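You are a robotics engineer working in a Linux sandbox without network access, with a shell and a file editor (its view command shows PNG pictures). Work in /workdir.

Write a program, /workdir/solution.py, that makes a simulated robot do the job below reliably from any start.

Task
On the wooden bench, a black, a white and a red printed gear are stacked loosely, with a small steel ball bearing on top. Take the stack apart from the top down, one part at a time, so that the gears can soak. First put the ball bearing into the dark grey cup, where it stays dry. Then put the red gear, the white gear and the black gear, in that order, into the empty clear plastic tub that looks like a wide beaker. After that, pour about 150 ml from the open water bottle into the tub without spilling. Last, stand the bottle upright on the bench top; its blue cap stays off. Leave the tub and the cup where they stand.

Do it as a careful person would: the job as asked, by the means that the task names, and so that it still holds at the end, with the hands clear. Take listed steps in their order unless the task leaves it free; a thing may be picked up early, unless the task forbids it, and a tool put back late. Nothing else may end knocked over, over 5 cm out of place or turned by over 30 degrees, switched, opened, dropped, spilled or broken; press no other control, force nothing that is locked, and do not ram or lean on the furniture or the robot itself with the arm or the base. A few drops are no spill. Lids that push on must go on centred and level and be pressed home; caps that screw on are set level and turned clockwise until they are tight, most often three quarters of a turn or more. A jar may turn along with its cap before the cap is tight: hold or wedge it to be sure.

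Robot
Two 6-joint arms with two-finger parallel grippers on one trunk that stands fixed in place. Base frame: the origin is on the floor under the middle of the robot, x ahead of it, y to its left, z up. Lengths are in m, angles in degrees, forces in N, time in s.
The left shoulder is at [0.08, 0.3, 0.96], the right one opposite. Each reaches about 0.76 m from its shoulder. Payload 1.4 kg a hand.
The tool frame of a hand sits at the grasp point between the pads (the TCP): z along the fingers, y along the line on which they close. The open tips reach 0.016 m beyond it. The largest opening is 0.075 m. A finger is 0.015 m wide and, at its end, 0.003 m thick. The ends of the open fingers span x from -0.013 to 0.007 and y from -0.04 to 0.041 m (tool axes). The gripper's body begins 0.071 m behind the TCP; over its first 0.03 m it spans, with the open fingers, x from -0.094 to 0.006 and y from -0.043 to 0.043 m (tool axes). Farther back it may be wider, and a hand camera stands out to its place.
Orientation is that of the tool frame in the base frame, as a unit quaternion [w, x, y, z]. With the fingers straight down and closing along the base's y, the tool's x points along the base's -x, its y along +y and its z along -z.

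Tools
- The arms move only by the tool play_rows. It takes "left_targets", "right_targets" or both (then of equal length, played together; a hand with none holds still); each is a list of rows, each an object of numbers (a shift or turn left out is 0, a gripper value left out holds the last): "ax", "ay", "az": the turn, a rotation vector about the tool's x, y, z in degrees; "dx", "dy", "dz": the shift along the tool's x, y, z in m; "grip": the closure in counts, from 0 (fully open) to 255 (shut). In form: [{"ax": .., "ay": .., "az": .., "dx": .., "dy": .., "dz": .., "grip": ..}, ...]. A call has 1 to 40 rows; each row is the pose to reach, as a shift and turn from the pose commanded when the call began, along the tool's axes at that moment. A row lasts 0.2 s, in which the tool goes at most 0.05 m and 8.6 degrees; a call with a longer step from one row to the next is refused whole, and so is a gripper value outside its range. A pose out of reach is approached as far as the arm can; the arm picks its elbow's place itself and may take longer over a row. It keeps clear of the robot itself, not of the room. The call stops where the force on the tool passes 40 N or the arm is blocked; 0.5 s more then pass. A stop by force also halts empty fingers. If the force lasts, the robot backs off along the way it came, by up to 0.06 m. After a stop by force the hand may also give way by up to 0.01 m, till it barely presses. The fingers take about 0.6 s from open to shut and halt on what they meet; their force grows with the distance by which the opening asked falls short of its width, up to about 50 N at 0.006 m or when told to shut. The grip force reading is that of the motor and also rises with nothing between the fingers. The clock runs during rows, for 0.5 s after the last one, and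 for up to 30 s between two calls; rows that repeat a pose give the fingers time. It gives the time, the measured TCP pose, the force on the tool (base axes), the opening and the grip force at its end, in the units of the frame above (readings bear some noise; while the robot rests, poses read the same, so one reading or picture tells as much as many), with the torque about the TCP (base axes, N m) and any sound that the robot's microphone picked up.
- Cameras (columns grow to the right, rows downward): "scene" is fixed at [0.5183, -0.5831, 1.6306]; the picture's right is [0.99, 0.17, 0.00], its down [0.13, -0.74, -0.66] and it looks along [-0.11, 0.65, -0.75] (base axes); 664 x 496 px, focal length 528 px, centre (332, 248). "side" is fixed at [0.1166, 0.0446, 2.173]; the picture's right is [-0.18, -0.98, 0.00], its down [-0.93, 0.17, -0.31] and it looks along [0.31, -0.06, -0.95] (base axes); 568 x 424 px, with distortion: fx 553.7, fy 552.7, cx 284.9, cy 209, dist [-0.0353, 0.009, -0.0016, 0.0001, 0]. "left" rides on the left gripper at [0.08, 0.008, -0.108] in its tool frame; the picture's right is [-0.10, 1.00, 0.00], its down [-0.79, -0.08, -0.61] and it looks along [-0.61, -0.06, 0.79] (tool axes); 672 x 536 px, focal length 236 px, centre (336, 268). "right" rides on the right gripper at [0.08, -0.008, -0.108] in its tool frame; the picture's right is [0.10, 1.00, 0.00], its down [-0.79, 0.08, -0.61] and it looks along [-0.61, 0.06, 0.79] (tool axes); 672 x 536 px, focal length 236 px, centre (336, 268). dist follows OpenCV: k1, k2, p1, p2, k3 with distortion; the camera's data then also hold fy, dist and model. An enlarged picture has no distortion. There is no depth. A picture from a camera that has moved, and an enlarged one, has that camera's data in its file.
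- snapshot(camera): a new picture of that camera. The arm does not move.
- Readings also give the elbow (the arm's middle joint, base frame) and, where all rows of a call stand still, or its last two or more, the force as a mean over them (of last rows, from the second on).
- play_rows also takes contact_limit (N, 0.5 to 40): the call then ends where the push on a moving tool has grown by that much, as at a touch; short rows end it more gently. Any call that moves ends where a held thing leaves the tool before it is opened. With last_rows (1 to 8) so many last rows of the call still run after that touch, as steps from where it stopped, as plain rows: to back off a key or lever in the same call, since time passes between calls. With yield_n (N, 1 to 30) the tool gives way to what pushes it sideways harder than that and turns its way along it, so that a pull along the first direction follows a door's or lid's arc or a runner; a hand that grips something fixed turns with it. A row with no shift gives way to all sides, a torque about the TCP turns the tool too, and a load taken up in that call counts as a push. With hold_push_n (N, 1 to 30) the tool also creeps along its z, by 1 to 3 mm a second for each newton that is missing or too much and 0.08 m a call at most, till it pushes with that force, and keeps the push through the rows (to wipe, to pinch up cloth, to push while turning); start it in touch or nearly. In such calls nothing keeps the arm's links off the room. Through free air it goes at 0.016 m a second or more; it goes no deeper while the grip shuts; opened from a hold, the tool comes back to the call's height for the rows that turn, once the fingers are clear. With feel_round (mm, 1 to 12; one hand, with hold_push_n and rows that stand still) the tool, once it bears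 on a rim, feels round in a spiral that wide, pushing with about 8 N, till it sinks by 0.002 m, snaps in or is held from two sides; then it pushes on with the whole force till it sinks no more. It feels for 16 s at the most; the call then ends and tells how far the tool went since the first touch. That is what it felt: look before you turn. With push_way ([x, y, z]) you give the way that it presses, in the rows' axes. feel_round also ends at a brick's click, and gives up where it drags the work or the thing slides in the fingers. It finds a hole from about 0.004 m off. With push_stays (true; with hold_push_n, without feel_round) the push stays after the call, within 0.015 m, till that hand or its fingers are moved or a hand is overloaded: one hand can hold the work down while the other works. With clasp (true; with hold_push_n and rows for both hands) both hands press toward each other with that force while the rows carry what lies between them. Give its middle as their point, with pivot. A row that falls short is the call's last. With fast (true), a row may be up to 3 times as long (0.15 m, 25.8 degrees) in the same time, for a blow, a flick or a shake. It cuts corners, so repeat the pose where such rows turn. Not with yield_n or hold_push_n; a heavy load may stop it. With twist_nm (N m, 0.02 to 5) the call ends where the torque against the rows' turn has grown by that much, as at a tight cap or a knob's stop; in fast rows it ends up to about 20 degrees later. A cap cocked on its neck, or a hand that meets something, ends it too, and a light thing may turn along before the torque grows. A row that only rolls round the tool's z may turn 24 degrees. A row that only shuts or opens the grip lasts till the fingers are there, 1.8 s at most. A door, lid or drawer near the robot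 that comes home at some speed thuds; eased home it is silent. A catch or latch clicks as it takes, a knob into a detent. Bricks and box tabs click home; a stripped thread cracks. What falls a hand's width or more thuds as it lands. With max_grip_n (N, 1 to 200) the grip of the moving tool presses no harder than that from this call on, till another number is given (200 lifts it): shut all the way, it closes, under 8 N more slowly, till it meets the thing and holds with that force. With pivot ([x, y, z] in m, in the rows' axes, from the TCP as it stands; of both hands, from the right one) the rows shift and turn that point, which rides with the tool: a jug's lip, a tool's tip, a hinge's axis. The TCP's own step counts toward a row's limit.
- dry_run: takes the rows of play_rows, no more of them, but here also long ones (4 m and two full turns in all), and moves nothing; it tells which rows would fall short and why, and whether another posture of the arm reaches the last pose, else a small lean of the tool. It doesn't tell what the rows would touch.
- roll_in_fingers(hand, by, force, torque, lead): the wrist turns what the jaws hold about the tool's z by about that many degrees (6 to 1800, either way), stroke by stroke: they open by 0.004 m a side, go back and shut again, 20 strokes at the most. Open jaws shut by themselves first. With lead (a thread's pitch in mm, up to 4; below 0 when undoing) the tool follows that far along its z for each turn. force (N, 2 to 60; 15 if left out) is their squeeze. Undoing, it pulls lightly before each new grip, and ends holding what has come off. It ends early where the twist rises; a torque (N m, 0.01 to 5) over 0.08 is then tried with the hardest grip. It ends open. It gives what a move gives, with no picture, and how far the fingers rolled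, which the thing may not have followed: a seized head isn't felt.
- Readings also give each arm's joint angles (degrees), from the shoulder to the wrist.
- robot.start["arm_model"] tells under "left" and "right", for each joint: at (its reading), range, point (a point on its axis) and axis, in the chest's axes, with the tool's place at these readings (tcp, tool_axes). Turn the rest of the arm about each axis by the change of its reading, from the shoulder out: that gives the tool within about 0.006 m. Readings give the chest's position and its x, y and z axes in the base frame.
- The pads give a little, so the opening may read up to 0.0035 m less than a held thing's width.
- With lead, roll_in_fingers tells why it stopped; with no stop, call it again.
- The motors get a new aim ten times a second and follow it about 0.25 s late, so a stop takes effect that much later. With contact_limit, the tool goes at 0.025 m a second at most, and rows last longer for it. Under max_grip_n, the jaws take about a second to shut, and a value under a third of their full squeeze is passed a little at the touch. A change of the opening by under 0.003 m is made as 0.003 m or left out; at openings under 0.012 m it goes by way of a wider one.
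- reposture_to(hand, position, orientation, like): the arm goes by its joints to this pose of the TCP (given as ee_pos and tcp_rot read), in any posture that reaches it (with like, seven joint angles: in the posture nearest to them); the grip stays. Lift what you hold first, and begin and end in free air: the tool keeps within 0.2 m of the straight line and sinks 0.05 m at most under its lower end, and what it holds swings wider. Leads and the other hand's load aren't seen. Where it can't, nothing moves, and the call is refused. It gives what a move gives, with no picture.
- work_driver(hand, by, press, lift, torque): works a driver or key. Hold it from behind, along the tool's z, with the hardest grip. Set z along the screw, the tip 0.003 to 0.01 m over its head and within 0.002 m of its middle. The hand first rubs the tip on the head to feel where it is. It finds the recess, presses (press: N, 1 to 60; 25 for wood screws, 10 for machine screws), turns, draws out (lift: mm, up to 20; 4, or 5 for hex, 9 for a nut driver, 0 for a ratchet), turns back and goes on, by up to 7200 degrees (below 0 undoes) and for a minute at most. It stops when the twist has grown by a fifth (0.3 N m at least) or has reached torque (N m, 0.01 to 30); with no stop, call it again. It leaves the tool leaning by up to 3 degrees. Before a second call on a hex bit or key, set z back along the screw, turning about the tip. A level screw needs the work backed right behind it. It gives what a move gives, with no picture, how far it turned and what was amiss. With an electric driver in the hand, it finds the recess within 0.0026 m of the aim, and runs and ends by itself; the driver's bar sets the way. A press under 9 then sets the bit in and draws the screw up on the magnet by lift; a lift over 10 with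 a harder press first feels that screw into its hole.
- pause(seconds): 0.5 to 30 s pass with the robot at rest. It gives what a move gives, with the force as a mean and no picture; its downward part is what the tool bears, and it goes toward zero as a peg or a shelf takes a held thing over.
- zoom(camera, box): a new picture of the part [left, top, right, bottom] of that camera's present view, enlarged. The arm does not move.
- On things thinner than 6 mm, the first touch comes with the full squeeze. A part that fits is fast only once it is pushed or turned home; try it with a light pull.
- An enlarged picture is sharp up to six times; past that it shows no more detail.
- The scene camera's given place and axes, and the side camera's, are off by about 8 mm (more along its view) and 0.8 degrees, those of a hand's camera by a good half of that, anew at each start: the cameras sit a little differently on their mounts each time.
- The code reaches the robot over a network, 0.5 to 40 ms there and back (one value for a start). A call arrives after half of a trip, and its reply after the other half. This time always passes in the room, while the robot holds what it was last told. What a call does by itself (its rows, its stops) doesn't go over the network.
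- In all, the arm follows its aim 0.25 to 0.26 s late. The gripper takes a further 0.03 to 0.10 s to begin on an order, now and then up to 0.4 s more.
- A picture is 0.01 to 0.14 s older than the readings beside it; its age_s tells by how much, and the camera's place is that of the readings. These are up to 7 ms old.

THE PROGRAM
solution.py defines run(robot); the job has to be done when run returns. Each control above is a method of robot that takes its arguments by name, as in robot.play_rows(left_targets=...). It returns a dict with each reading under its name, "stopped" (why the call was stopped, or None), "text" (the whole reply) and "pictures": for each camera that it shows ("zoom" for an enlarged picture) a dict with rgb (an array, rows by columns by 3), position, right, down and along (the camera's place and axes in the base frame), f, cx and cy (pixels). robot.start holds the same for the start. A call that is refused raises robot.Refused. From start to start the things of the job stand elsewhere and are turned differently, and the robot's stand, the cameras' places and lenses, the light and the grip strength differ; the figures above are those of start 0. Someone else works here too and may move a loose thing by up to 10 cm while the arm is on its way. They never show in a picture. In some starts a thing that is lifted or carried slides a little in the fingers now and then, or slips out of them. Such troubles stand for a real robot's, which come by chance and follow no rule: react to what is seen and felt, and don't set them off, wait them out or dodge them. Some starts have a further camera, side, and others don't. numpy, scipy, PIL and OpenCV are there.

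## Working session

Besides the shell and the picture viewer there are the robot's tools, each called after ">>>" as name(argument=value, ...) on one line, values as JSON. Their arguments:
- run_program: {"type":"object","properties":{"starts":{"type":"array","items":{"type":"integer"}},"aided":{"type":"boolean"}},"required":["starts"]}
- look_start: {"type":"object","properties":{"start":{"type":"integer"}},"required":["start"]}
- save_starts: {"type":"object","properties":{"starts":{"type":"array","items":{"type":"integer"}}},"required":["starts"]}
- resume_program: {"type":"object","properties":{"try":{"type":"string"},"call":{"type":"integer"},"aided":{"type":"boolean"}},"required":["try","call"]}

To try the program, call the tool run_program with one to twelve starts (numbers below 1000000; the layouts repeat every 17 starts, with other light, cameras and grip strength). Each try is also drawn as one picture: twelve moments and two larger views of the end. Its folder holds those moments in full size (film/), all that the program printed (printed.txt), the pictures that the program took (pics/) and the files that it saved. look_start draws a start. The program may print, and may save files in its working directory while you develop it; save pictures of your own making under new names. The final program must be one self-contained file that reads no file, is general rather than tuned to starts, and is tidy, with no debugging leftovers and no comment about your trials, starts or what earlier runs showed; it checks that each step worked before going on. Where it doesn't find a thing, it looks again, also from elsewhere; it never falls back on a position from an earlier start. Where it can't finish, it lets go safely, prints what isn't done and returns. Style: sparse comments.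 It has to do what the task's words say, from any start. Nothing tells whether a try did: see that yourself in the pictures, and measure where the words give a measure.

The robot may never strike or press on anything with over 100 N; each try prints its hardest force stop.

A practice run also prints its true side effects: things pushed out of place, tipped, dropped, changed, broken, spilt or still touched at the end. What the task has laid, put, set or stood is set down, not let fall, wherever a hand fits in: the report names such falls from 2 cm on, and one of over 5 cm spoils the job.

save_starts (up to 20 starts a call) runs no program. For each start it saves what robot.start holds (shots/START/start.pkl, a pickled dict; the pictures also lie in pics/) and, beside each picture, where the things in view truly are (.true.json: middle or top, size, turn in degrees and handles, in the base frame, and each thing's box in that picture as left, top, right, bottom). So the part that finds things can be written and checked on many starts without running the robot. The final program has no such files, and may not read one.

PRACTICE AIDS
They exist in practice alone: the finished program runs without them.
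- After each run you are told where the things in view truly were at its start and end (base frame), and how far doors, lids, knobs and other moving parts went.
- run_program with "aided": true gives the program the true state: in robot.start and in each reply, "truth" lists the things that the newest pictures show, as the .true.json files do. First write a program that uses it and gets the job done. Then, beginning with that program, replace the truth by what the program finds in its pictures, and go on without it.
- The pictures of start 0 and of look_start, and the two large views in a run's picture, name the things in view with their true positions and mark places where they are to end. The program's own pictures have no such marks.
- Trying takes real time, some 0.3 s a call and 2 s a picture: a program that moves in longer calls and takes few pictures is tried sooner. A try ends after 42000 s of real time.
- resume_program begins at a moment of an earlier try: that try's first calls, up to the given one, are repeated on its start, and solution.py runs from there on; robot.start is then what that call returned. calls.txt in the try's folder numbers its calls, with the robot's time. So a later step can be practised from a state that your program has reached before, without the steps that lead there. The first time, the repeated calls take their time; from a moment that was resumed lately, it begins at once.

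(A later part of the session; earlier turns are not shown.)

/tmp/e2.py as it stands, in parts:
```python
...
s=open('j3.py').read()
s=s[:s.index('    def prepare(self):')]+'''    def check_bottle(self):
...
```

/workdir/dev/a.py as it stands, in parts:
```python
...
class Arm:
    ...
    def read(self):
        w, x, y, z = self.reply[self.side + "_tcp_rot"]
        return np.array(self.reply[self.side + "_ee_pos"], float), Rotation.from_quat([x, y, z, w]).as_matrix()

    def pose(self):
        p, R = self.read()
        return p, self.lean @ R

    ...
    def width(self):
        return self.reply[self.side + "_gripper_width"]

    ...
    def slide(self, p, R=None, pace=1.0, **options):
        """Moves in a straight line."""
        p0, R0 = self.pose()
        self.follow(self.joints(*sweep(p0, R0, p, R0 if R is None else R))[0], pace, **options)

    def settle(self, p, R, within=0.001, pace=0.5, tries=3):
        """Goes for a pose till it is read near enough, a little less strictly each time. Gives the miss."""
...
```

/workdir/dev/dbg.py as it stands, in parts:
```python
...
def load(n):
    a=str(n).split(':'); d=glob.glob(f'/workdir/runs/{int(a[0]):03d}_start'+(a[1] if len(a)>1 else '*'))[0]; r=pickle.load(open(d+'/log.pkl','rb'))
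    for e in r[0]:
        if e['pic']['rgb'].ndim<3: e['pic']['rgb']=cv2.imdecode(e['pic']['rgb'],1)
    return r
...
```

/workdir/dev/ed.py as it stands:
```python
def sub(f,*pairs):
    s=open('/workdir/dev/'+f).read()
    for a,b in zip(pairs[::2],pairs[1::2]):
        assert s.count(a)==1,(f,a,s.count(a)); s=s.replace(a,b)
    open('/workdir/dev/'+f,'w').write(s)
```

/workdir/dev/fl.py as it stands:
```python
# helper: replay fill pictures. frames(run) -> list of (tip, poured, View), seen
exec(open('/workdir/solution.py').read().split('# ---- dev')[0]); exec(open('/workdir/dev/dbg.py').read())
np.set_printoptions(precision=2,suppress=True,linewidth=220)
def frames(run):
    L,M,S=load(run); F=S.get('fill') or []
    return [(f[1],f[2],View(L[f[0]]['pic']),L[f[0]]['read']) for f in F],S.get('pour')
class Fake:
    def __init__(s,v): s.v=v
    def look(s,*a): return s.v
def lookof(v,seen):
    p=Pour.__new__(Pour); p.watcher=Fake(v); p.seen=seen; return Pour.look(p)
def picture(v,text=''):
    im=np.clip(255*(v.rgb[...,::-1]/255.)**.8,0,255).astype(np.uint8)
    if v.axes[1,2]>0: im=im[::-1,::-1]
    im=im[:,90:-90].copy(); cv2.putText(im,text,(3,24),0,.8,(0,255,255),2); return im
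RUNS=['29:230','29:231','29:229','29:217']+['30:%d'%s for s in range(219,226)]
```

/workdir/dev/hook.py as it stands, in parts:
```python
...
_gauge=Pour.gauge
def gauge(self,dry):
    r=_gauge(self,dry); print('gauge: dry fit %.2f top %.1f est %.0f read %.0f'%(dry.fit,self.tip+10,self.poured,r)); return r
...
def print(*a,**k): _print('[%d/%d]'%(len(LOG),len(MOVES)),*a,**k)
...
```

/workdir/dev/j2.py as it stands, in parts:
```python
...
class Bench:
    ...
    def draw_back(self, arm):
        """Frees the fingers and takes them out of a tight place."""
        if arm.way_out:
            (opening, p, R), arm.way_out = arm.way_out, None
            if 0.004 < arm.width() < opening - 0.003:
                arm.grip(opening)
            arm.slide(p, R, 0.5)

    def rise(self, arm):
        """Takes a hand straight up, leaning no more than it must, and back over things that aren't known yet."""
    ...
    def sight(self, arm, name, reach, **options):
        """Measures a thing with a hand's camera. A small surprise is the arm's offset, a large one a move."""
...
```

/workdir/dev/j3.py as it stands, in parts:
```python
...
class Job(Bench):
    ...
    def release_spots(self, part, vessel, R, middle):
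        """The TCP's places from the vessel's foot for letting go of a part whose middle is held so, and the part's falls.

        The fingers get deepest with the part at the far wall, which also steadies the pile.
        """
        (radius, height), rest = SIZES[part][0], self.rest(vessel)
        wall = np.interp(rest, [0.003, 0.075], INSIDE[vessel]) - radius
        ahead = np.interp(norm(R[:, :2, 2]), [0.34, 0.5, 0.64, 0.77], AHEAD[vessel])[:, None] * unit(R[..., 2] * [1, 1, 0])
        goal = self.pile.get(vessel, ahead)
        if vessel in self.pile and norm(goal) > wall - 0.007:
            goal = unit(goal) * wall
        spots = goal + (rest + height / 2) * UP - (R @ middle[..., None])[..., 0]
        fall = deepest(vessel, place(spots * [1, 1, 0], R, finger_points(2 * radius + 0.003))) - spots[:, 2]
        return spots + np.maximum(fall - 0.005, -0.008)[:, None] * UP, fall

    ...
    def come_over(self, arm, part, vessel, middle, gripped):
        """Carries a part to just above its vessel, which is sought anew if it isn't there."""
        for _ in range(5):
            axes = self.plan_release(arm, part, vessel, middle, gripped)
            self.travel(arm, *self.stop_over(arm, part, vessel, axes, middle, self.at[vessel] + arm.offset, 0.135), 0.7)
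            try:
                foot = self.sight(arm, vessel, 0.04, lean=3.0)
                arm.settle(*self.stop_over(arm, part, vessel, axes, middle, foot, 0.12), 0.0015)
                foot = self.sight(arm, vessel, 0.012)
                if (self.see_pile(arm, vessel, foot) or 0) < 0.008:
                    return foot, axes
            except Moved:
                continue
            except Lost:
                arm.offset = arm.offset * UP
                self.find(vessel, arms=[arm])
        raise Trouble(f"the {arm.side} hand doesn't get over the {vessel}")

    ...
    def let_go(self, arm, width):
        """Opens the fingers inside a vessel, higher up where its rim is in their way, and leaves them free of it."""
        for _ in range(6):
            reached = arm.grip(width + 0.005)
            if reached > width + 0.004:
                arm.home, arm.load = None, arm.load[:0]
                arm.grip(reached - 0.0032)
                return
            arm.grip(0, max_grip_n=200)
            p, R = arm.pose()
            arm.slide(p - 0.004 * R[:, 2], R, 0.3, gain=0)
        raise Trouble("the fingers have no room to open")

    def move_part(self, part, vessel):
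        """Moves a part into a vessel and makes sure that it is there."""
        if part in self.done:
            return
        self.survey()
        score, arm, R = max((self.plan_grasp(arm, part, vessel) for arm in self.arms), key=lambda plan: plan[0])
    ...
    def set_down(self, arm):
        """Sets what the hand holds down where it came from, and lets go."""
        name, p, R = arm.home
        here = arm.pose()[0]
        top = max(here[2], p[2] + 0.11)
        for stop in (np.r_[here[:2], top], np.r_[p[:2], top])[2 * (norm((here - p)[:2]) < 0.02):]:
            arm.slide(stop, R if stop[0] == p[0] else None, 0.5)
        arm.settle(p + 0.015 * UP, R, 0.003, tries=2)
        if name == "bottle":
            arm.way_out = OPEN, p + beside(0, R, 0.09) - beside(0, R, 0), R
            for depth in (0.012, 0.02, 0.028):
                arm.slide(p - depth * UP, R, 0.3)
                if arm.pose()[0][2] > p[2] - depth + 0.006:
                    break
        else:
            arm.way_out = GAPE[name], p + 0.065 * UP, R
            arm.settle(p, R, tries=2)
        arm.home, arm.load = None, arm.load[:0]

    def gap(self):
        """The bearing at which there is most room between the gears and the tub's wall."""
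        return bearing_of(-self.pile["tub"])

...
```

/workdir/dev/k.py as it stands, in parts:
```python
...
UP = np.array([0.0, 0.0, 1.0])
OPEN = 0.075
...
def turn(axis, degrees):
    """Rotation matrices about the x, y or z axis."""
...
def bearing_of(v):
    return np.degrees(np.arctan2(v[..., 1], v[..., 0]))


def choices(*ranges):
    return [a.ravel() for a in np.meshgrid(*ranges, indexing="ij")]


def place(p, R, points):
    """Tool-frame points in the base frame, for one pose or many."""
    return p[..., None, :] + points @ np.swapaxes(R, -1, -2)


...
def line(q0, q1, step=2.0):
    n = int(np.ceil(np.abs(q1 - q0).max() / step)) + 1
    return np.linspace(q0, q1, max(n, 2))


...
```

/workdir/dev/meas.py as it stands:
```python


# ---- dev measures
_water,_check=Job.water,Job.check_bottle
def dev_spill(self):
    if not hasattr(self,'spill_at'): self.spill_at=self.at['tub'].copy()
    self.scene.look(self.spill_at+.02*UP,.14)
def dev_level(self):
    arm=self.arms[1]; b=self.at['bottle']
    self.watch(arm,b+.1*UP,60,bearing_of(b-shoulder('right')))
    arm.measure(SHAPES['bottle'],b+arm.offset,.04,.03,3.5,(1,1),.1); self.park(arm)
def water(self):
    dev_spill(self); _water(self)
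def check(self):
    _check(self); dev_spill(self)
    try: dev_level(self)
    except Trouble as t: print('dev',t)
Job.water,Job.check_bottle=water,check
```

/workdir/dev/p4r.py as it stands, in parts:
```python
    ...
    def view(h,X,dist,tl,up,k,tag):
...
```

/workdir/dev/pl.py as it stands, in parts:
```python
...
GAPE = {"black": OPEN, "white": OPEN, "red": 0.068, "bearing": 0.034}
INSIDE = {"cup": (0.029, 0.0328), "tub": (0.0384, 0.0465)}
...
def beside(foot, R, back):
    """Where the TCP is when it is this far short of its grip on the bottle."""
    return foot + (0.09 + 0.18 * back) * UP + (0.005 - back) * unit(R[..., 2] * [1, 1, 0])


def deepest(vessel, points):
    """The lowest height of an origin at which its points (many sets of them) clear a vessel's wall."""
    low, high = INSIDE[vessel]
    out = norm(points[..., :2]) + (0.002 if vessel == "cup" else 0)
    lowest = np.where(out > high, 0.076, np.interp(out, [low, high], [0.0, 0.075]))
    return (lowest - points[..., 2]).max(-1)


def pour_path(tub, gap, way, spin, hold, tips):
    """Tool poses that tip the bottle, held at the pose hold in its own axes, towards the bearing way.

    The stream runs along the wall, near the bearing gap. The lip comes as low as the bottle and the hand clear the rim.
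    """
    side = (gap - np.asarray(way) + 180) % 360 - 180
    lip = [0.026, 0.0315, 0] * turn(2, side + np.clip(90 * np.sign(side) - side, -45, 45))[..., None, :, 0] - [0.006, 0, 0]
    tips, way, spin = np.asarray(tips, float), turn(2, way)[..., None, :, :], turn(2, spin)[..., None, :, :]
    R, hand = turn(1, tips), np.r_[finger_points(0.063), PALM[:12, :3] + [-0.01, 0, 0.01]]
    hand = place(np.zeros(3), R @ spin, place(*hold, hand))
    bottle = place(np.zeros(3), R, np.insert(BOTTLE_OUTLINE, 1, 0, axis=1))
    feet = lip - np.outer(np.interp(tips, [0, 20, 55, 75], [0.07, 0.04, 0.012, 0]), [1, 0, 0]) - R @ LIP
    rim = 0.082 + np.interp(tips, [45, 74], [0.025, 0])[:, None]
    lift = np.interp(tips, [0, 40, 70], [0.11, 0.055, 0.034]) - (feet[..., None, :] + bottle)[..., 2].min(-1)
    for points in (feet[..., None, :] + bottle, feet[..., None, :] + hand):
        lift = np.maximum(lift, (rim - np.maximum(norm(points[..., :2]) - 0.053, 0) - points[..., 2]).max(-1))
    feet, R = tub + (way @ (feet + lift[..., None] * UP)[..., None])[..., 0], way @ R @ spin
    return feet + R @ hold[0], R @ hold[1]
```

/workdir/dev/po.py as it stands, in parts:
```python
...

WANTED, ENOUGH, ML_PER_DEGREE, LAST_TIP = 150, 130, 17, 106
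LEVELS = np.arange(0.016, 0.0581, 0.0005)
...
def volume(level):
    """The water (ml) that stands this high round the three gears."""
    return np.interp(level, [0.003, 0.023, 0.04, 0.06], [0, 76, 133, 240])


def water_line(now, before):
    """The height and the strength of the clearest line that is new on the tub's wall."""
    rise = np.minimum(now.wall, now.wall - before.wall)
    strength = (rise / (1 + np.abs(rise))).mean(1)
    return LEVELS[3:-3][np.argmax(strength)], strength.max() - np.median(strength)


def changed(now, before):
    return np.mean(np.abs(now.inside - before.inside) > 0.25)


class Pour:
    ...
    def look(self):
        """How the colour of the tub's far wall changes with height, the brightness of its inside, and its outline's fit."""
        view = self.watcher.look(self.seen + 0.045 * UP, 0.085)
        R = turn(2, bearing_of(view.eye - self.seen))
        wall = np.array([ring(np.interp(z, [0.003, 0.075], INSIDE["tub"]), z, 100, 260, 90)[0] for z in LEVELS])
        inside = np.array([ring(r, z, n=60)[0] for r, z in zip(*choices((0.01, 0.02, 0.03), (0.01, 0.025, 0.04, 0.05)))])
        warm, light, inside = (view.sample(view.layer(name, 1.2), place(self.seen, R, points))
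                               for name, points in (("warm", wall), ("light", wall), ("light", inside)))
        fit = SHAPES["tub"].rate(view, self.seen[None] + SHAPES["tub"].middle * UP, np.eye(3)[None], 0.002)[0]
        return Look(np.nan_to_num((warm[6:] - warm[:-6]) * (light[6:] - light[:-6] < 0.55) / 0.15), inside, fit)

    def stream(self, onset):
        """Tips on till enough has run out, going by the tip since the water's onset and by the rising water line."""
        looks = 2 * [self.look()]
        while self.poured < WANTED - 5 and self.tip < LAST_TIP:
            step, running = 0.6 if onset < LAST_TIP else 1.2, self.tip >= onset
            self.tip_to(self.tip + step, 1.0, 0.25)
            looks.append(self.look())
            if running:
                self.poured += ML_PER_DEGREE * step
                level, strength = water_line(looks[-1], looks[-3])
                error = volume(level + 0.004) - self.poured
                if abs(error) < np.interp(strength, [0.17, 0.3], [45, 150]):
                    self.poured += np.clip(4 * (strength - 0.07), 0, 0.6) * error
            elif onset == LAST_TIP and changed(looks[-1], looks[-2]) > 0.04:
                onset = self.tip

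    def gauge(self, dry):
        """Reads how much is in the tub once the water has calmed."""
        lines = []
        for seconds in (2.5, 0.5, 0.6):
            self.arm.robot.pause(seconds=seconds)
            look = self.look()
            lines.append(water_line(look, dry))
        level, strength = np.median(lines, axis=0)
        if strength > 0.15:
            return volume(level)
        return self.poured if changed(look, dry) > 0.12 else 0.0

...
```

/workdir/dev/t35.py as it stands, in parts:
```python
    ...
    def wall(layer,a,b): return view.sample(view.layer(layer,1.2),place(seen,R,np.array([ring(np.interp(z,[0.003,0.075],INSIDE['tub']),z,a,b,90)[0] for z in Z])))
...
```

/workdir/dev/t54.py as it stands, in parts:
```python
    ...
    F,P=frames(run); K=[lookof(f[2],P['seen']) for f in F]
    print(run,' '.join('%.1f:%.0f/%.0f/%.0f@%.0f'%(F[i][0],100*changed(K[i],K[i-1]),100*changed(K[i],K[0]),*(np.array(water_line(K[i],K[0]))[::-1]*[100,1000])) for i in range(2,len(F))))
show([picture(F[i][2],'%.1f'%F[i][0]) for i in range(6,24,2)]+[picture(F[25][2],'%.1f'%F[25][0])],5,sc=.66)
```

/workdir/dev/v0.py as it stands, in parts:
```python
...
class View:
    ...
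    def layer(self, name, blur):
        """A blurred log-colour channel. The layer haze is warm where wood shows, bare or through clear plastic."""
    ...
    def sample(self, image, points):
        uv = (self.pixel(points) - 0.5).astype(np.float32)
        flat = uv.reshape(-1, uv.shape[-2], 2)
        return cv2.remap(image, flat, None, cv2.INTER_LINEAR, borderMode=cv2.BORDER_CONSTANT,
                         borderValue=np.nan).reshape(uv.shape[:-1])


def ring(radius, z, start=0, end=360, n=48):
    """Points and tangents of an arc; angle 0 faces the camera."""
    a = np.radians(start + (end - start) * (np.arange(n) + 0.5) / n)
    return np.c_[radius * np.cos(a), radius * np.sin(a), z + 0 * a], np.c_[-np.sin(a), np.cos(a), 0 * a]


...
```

View /workdir/dev/a.png

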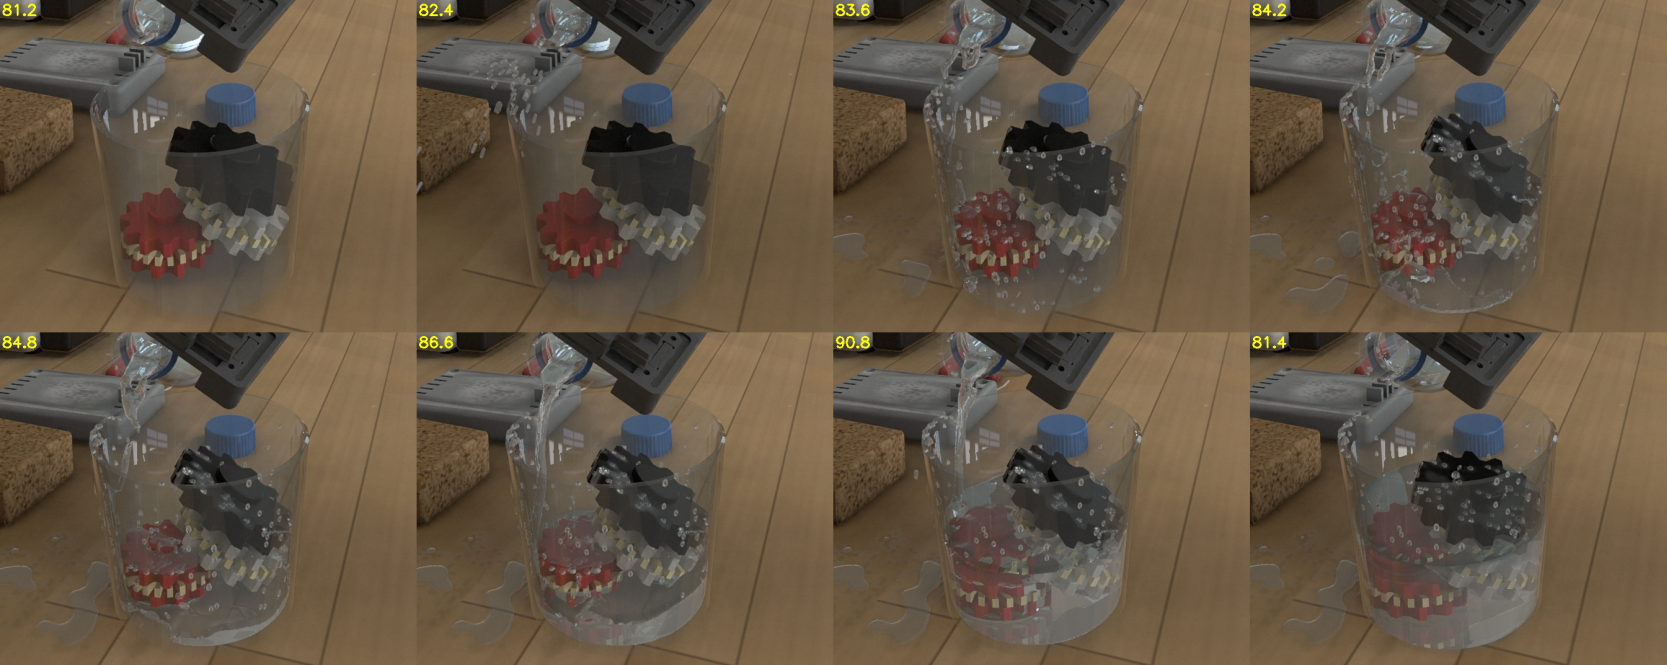

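```bash
cd /workdir/dev; cat > t55.py <<'E'
exec(open('fl.py').read())
RUNS+=['26:86','26:98','26:101','26:72']
for run in RUNS:
    F,P=frames(run); seen=P['seen']; v=F[0][2]
    R=turn(2,bearing_of(v.eye-seen))
    pts=np.array([ring(r,z,n=120)[0] for z in np.arange(.003,.05,.003) for r in np.interp(z,[.003,.075],INSIDE['tub'])*np.array([.5,.75,1])])
    X=[]
    for f in F[:16]:
        a,b=(f[2].sample(f[2].layer('light',s),place(seen,R,pts)) for s in (1.5,6))
        X.append((a-b)*np.minimum(1,np.exp(b-np.median(b))))
    for th in (.08,):
        print(run,th,' '.join('%.1f:%.1f'%(F[i][0],100*np.mean(np.abs(X[i]-X[i-1])>th)) for i in range(2,len(X))))
E
python3 t55.py
```

```text
29:230 0.08 75.2:0.0 76.4:1.0 77.6:0.1 78.8:0.2 80.0:0.1 81.2:0.1 82.4:0.1 83.6:3.1 84.8:8.5 85.4:37.5 86.0:48.0 86.6:48.6 87.2:44.4 87.8:41.8
29:231 0.08 75.2:0.0 76.4:0.1 77.6:0.1 78.8:0.1 80.0:0.0 81.2:0.0 82.4:0.0 83.6:0.9 84.8:4.8 85.4:6.6 86.0:12.0 86.6:8.8 87.2:6.6 87.8:5.5
29:229 0.08 75.2:0.0 76.4:4.4 77.6:0.0 78.8:0.9 80.0:3.5 81.2:6.3 82.4:38.6 83.0:32.1 83.6:10.9 84.2:6.7 84.8:19.8 85.4:23.8 86.0:10.0 86.6:16.4
29:217 0.08 75.2:0.0 76.4:0.1 77.6:0.2 78.8:0.0 80.0:0.0 81.2:0.0 82.4:0.0 83.6:0.3 84.8:3.5 86.0:4.8 87.2:10.2 87.8:32.9 88.4:16.7 89.0:18.1
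30:219 0.08 75.2:0.1 76.4:0.1 77.6:0.1 78.8:0.2 80.0:0.2 81.2:0.0 82.4:0.2 83.6:14.8 84.2:28.2 84.8:16.3 85.4:10.6 86.0:6.6 86.6:8.6 87.2:8.5
30:220 0.08 75.2:0.0 76.4:0.8 77.6:1.1 78.2:3.4 78.8:6.5 79.4:31.0 80.0:8.6 80.6:8.0 81.2:6.1 81.8:4.3 82.4:7.4 83.0:5.8 83.6:11.5 84.2:15.3
30:221 0.08 75.2:0.2 76.4:0.4 77.6:2.8 78.8:9.1 79.4:6.9 80.0:11.9 80.6:23.6 81.2:15.0 81.8:28.0 82.4:9.3 83.0:12.0 83.6:10.6 84.2:9.6 84.8:9.5
30:222 0.08 75.2:0.0 76.4:0.0 77.6:0.2 78.8:0.0 80.0:0.0 81.2:0.0 82.4:0.0 83.6:0.0 84.8:4.1 86.0:2.8 87.2:9.3 87.8:26.1 88.4:11.0 89.0:12.4
30:223 0.08 75.2:0.6 76.4:0.1 77.6:0.1 78.8:0.0 80.0:0.1 81.2:0.0 82.4:2.7 83.6:9.5 84.2:9.8 84.8:8.7 85.4:23.7 86.0:11.0 86.6:5.5 87.2:8.2
30:224 0.08 75.2:0.0 76.4:0.0 77.6:0.0 78.8:0.1 80.0:0.0 81.2:1.3 82.4:8.9 83.0:4.1 83.6:18.5 84.2:39.8 84.8:17.8 85.4:11.1 86.0:12.7 86.6:9.7
30:225 0.08 75.2:0.2 76.4:0.1 77.6:0.1 78.8:0.1 80.0:0.1 81.2:0.2 82.4:0.1 83.6:0.1 84.8:0.7 86.0:3.4 87.2:2.9 88.4:6.5 89.6:3.6 90.8:4.5
26:86 0.08 77.6:0.1 78.8:1.4 80.0:0.0 81.2:0.0 82.4:0.0 83.6:0.5 84.8:0.0 86.0:0.0 87.2:0.3 88.4:0.3 89.6:2.2 90.8:3.8 91.4:29.8 92.0:9.8
26:98 0.08 77.6:0.0 78.8:0.4 80.0:0.1 81.2:0.0 82.4:0.0 83.6:0.1 84.8:0.2 86.0:1.9 87.2:9.9 87.8:34.2 88.4:32.5 89.0:41.2 89.6:11.2 90.2:15.9
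26:101 0.08 77.6:0.0 78.8:0.0 80.0:0.1 81.2:0.0 82.4:0.4 83.6:0.1 84.8:8.4 85.4:11.1 86.0:36.6 86.6:29.9 87.2:8.4 87.8:11.9 88.4:12.2 89.0:9.7
26:72 0.08 77.6:0.2 78.8:1.3 80.0:4.7 80.6:6.1 81.2:23.8 81.8:6.6 82.4:6.3 83.0:7.5 83.6:4.6 84.2:2.6 84.8:7.5 85.4:5.6 86.0:4.3 86.6:7.2
```

```bash
cd /workdir/dev; cp po.py po_e.py; cp j3.py j3_e.py; cat > e.py <<'E'
from ed import sub
sub('pl.py','''    lip = [0.026, 0.0315, 0] * turn(2, side + np.clip(90 * np.sign(side) - side, -45, 45))[..., None, :, 0] - [0.006, 0, 0]
''','''    lip = [0.022, 0.028, 0] * turn(2, side + np.clip(90 * np.sign(side) - side, -45, 45))[..., :, 0] - [0.006, 0, 0]
    lip = (lip - 0.005 * turn(2, -np.asarray(way))[..., :, 0])[..., None, :]
''','''    The stream runs along the wall, near the bearing gap. The lip comes as low as the bottle and the hand clear the rim.
''','''    The stream runs near the wall at the bearing gap; as the first spurt tends away from the robot, it keeps farther
    from that wall. The lip comes as low as the bottle and the hand clear the rim.
''')
sub('po.py','''WANTED, ENOUGH, ML_PER_DEGREE, LAST_TIP = 150, 130, 17, 106''','''WANTED, ENOUGH, ML_PER_DEGREE, LAST_TIP = 150, 130, 17, 106''',
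'''def changed(now, before):
    return np.mean(np.abs(now.inside - before.inside) > 0.25)
''','''def changed(now, before):
    return np.mean(np.abs(now.inside - before.inside) > 0.08)
''',
'''the brightness of its inside, and its outline's fit''','''the fine detail of its inside, and its outline's fit''',
'''        wall = np.array([ring(np.interp(z, [0.003, 0.075], INSIDE["tub"]), z, 100, 260, 90)[0] for z in LEVELS])
        inside = np.array([ring(r, z, n=60)[0] for r, z in zip(*choices((0.01, 0.02, 0.03), (0.01, 0.025, 0.04, 0.05)))])
        warm, light, inside = (view.sample(view.layer(name, 1.2), place(self.seen, R, points))
                               for name, points in (("warm", wall), ("light", wall), ("light", inside)))
''','''        wall = np.array([ring(inner_radius("tub", z), z, 100, 260, 90)[0] for z in LEVELS])
        inside = np.array([ring(share * inner_radius("tub", z), z, n=120)[0]
                           for share, z in zip(*choices((0.5, 0.75, 1), np.arange(0.003, 0.05, 0.003)))])
        warm, light = (view.sample(view.layer(name, 1.2), place(self.seen, R, wall)) for name in ("warm", "light"))
        fine, broad = (view.sample(view.layer("light", blur), place(self.seen, R, inside)) for blur in (1.5, 6))
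        inside = (fine - broad) * np.minimum(np.exp(broad - np.nanmedian(broad)), 1)
''',
'''        """Tips on till enough has run out, going by the tip since the water's onset and by the rising water line."""
        looks = 2 * [self.look()]
        while self.poured < WANTED - 5 and self.tip < LAST_TIP:
            step, running = 0.6 if onset < LAST_TIP else 1.2, self.tip >= onset
            self.tip_to(self.tip + step, 1.0, 0.25)
            looks.append(self.look())
            if running:
                self.poured += ML_PER_DEGREE * step
                level, strength = water_line(looks[-1], looks[-3])
                error = volume(level + 0.004) - self.poured
                if abs(error) < np.interp(strength, [0.17, 0.3], [45, 150]):
                    self.poured += np.clip(4 * (strength - 0.07), 0, 0.6) * error
            elif onset == LAST_TIP and changed(looks[-1], looks[-2]) > 0.04:
                onset = self.tip
''','''        """Tips on till enough has run out, going by the tip since the first splash and by the rising water line."""
        looks = 2 * [self.look()]
        while self.poured < WANTED - 4 and self.tip < LAST_TIP:
            step = 0.8 if self.poured else 1.2
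            self.tip_to(self.tip + step, 1.0, 0.25)
            looks.append(self.look())
            splashing, (level, strength) = changed(looks[-1], looks[-2]) > 0.02, water_line(looks[-1], looks[-3])
            if not self.poured and splashing:
                onset = min(onset, self.tip + 0.7)
            elif not self.poured and strength < 0.22:
                onset = LAST_TIP
            self.poured += ML_PER_DEGREE * np.clip(self.tip - onset, 0, step)
            if self.tip > onset or strength > 0.22:
                onset, error = min(onset, self.tip), volume(level + 0.005) - self.poured
                if abs(error) < np.interp(strength, [0.17, 0.3], [45, 150]):
                    self.poured += np.clip(4 * (strength - 0.07), 0, 0.6) * error
''',
'''changed(look, dry) > 0.12 else''','''changed(look, dry) > 0.06 else''')
sub('pl.py','''def deepest(''','''def inner_radius(vessel, height):
    return np.interp(height, [0.003, 0.075], INSIDE[vessel])


def deepest(''')
sub('j3.py','wall = np.interp(rest, [0.003, 0.075], INSIDE[vessel]) - radius','wall = inner_radius(vessel, rest) - radius',
'''        for _ in range(5):
            axes = self.plan_release''','''        for k in range(5):
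            axes = self.plan_release''',
'''foot = self.sight(arm, vessel, 0.012)''','''foot = self.sight(arm, vessel, 0.012, least=0.17 - 0.03 * k)''',
'''        name, p, R = arm.home
        here = arm.pose()[0]
''','''        name, p, R = arm.home
        if name == "bottle":  # one that slid down is caught by its shoulder or neck
            p = p + np.interp(arm.width(), [0.028, 0.056, 0.057], [0.085, 0.045, 0]) * UP
        here = arm.pose()[0]
''',
'''        arm.settle(p + 0.015 * UP, R, 0.003, tries=2)
        if name == "bottle":
            arm.way_out = OPEN, p + beside(0, R, 0.09) - beside(0, R, 0), R
            for depth in (0.012, 0.02, 0.028):
                arm.slide(p - depth * UP, R, 0.3)
                if arm.pose()[0][2] > p[2] - depth + 0.006:
                    break
        else:
            arm.way_out = GAPE[name], p + 0.065 * UP, R
            arm.settle(p, R, tries=2)
        arm.home, arm.load = None, arm.load[:0]
''','''        arm.home, arm.load = None, arm.load[:0]
        if name == "bottle":
            arm.way_out = OPEN, p + beside(0, R, 0.09) - beside(0, R, 0), R
            arm.settle(p + 0.015 * UP, R, 0.003, tries=2)
            for depth in (0.012, 0.02, 0.028):
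                arm.slide(p - depth * UP, R, 0.3)
                if arm.pose()[0][2] > p[2] - depth + 0.006:
                    break
        else:
            arm.way_out = GAPE[name], p + 0.065 * UP, R
            for up, within in ((0.015, 0.003), (0, 0.001)):
                arm.settle(p + up * UP, R, within, tries=2)
''')
sub('j2.py','''            arm.slide(p, R, 0.5)

    def rise''','''            arm.slide(np.r_[p[:2], max(p[2], arm.pose()[0][2])], R, 0.5)

    def rise''')
E
PYTHONPATH=. python3 e.py; ./mk.sh meas.py hook.py; cat > t60.py <<'E'
# replay the stream filter on logged frames
exec(open('fl.py').read())
for run in sys.argv[1:] or RUNS:
    F,P=frames(run); F=F[1:]; n=max(i for i in range(1,len(F)) if F[i][0]>F[i-1][0])
    K=[lookof(f[2],P['seen']) for f in F]; out=[]
    class Q(Pour):
        def __init__(s): s.k=0; s.tip=F[0][0]; s.poured=0.
        def look(s): return K[s.k]
        def tip_to(s,t,*a):
            out.append('%.1f:%.0f'%(s.tip,s.poured)); s.k+=1
            if s.k>n: raise Lost
            s.tip=F[s.k][0]
    q=Q()
    src=open('po.py').read(); a=src.index('    def stream'); b=src.index('    def gauge')
    import textwrap; ns={}; exec(textwrap.dedent(src[a:b]).replace('looks.append(','step=self.tip-F[self.k-1][0]; looks.append('),globals(),ns)
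    try: ns['stream'](q,LAST_TIP); out.append('%.1f:%.0f'%(q.tip,q.poured))
    except Lost: pass
    print(run,*[o for o in out if not o.endswith(':0')],'| top',round(F[n][0],1),'ch %.2f'%changed(K[-1],K[0]))
E
python3 t60.py
```

```text
29:230 84.8:8 85.4:19 86.0:29 86.6:39 87.2:70 87.8:80 88.4:90 89.0:101 89.6:113 90.2:124 90.8:135 91.4:146 92.0:157 | top 92.0 ch 0.49
29:231 86.0:8 86.6:19 87.2:29 87.8:49 88.4:68 89.0:84 89.6:96 90.2:106 90.8:116 91.4:129 92.0:142 92.6:149 | top 93.2 ch 0.36
29:229 81.2:8 82.4:29 83.0:39 83.6:49 84.2:59 84.8:70 85.4:81 86.0:92 86.6:104 87.2:115 87.8:125 88.4:139 89.0:149 | top 89.6 ch 0.39
29:217 86.0:8 87.2:29 87.8:39 88.4:49 89.0:59 89.6:71 90.2:83 90.8:94 91.4:107 92.0:118 92.6:129 93.2:142 93.8:158 | top 93.8 ch 0.31
30:219 84.8:8 85.4:19 86.0:29 86.6:39 87.2:49 87.8:69 88.4:87 89.0:103 89.6:120 90.2:130 90.8:139 91.4:152 | top 91.4 ch 0.36
30:220 79.4:8 80.0:19 80.6:29 81.2:39 81.8:49 82.4:59 83.0:70 83.6:82 84.2:92 84.8:99 85.4:107 86.0:116 86.6:125 87.2:135 87.8:148 | top 88.4 ch 0.38
30:221 78.8:8 79.4:19 80.0:29 80.6:39 81.2:49 81.8:59 82.4:70 83.0:80 83.6:86 84.2:94 84.8:102 85.4:110 86.0:116 86.6:124 87.2:133 87.8:143 88.4:155 | top 88.4 ch 0.35
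30:222 86.0:8 87.2:29 87.8:39 88.4:49 89.0:63 89.6:75 90.2:93 90.8:104 91.4:109 92.0:117 92.6:127 93.2:129 93.8:127 94.4:133 95.0:140 95.6:153 | top 95.6 ch 0.41
30:223 83.6:8 84.2:19 84.8:29 85.4:39 86.0:49 86.6:63 87.2:77 87.8:87 88.4:96 89.0:106 89.6:117 90.2:127 90.8:135 91.4:151 | top 91.4 ch 0.33
30:224 83.6:8 84.2:19 84.8:29 85.4:39 86.0:49 86.6:62 87.2:76 87.8:87 88.4:104 89.0:118 89.6:130 90.2:144 90.8:159 | top 90.8 ch 0.39
30:225 87.2:8 88.4:29 89.6:49 90.8:70 92.0:91 93.2:109 94.4:124 95.6:139 96.8:161 | top 106.4 ch 0.30
```

```bash
cd /workdir; ls dev; wc -l dev/*.py | tail -80; ls
```

```text
a.png
a.py
a_c.py
a_d.py
aims.pkl
b.png
b217.png
b229.png
b230.png
b231.png
dbg.py
drop.py
e.py
e1.py
e2.py
ed.py
false.py
fl.py
fr.py
grid.py
hard.py
hook.py
j0.py
j1.py
j2.py
j2_c.py
j2_d.py
j3.py
j3_b.py
j3_c.py
j3_d.py
j3_e.py
j3_old.py
k.py
kin_check.py
lay.py
lm.py
m.py
m0.png
m1.png
m2.png
meas.py
mk.sh
mkp.sh
mont.py
mv.py
nopour.py
p2.py
p3.py
p3r.py
p4r.py
p5r.py
p_base.py
pl.py
pl_d.py
pnp.py
po.py
po_c.py
po_d.py
po_e.py
pr1.py
pr2.py
pr3.py
relook.py
s.py
summ.py
t1.py
t10.py
t11.py
t12.py
t13.py
t14.py
t15.py
t16.py
t17.py
t18.py
t19.py
t2.py
t20.py
t21.py
t22.py
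t23.py
t24.py
t25.py
t26.py
t27.py
t28.py
t29.py
t3.py
t30.py
t31.py
t32.py
t33.py
t34.py
t35.py
t36.py
t36b.py
t37.py
t38.py
t39.py
t4.py
t40.py
t41.py
t42.py
t43.py
t44.py
t45.py
t46.py
t47.py
t48.py
t49.py
t5.py
t50.py
t51.py
t52.py
t53.py
t54.py
t55.py
t56.py
t57.py
t58.py
t59.py
t6.py
t60.py
t7.py
t8.py
t9.py
v0.py
    35 dev/p3r.py
    29 dev/p4r.py
    12 dev/p5r.py
    71 dev/p_base.py
    61 dev/pl.py
    56 dev/pl_d.py
    38 dev/pnp.py
   133 dev/po.py
    73 dev/po_c.py
    95 dev/po_d.py
   129 dev/po_e.py
    20 dev/pr1.py
    32 dev/pr2.py
    32 dev/pr3.py
    12 dev/relook.py
    52 dev/s.py
    12 dev/summ.py
    20 dev/t1.py
    18 dev/t10.py
    14 dev/t11.py
    12 dev/t12.py
    11 dev/t13.py
    22 dev/t14.py
     9 dev/t15.py
    13 dev/t16.py
    24 dev/t17.py
    10 dev/t18.py
    16 dev/t19.py
    29 dev/t2.py
     8 dev/t20.py
    11 dev/t21.py
    21 dev/t22.py
    13 dev/t23.py
    26 dev/t24.py
    27 dev/t25.py
    14 dev/t26.py
    15 dev/t27.py
    11 dev/t28.py
    12 dev/t29.py
    22 dev/t3.py
    24 dev/t30.py
    25 dev/t31.py
    12 dev/t32.py
    18 dev/t33.py
    12 dev/t34.py
    24 dev/t35.py
    19 dev/t36.py
    19 dev/t36b.py
    12 dev/t37.py
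    19 dev/t38.py
    12 dev/t39.py
    13 dev/t4.py
    13 dev/t40.py
     5 dev/t41.py
    16 dev/t42.py
    17 dev/t43.py
    17 dev/t44.py
    24 dev/t45.py
    13 dev/t46.py
     8 dev/t47.py
    18 dev/t48.py
    15 dev/t49.py
    33 dev/t5.py
    20 dev/t50.py
    13 dev/t51.py
     7 dev/t52.py
    13 dev/t53.py
     5 dev/t54.py
    12 dev/t55.py
     9 dev/t56.py
    14 dev/t57.py
    13 dev/t58.py
     6 dev/t59.py
    13 dev/t6.py
    18 dev/t60.py
     5 dev/t7.py
    22 dev/t8.py
    13 dev/t9.py
   180 dev/v0.py
  5999 total
__pycache__
dev
pics
runs
shots
solution.py
start0
```

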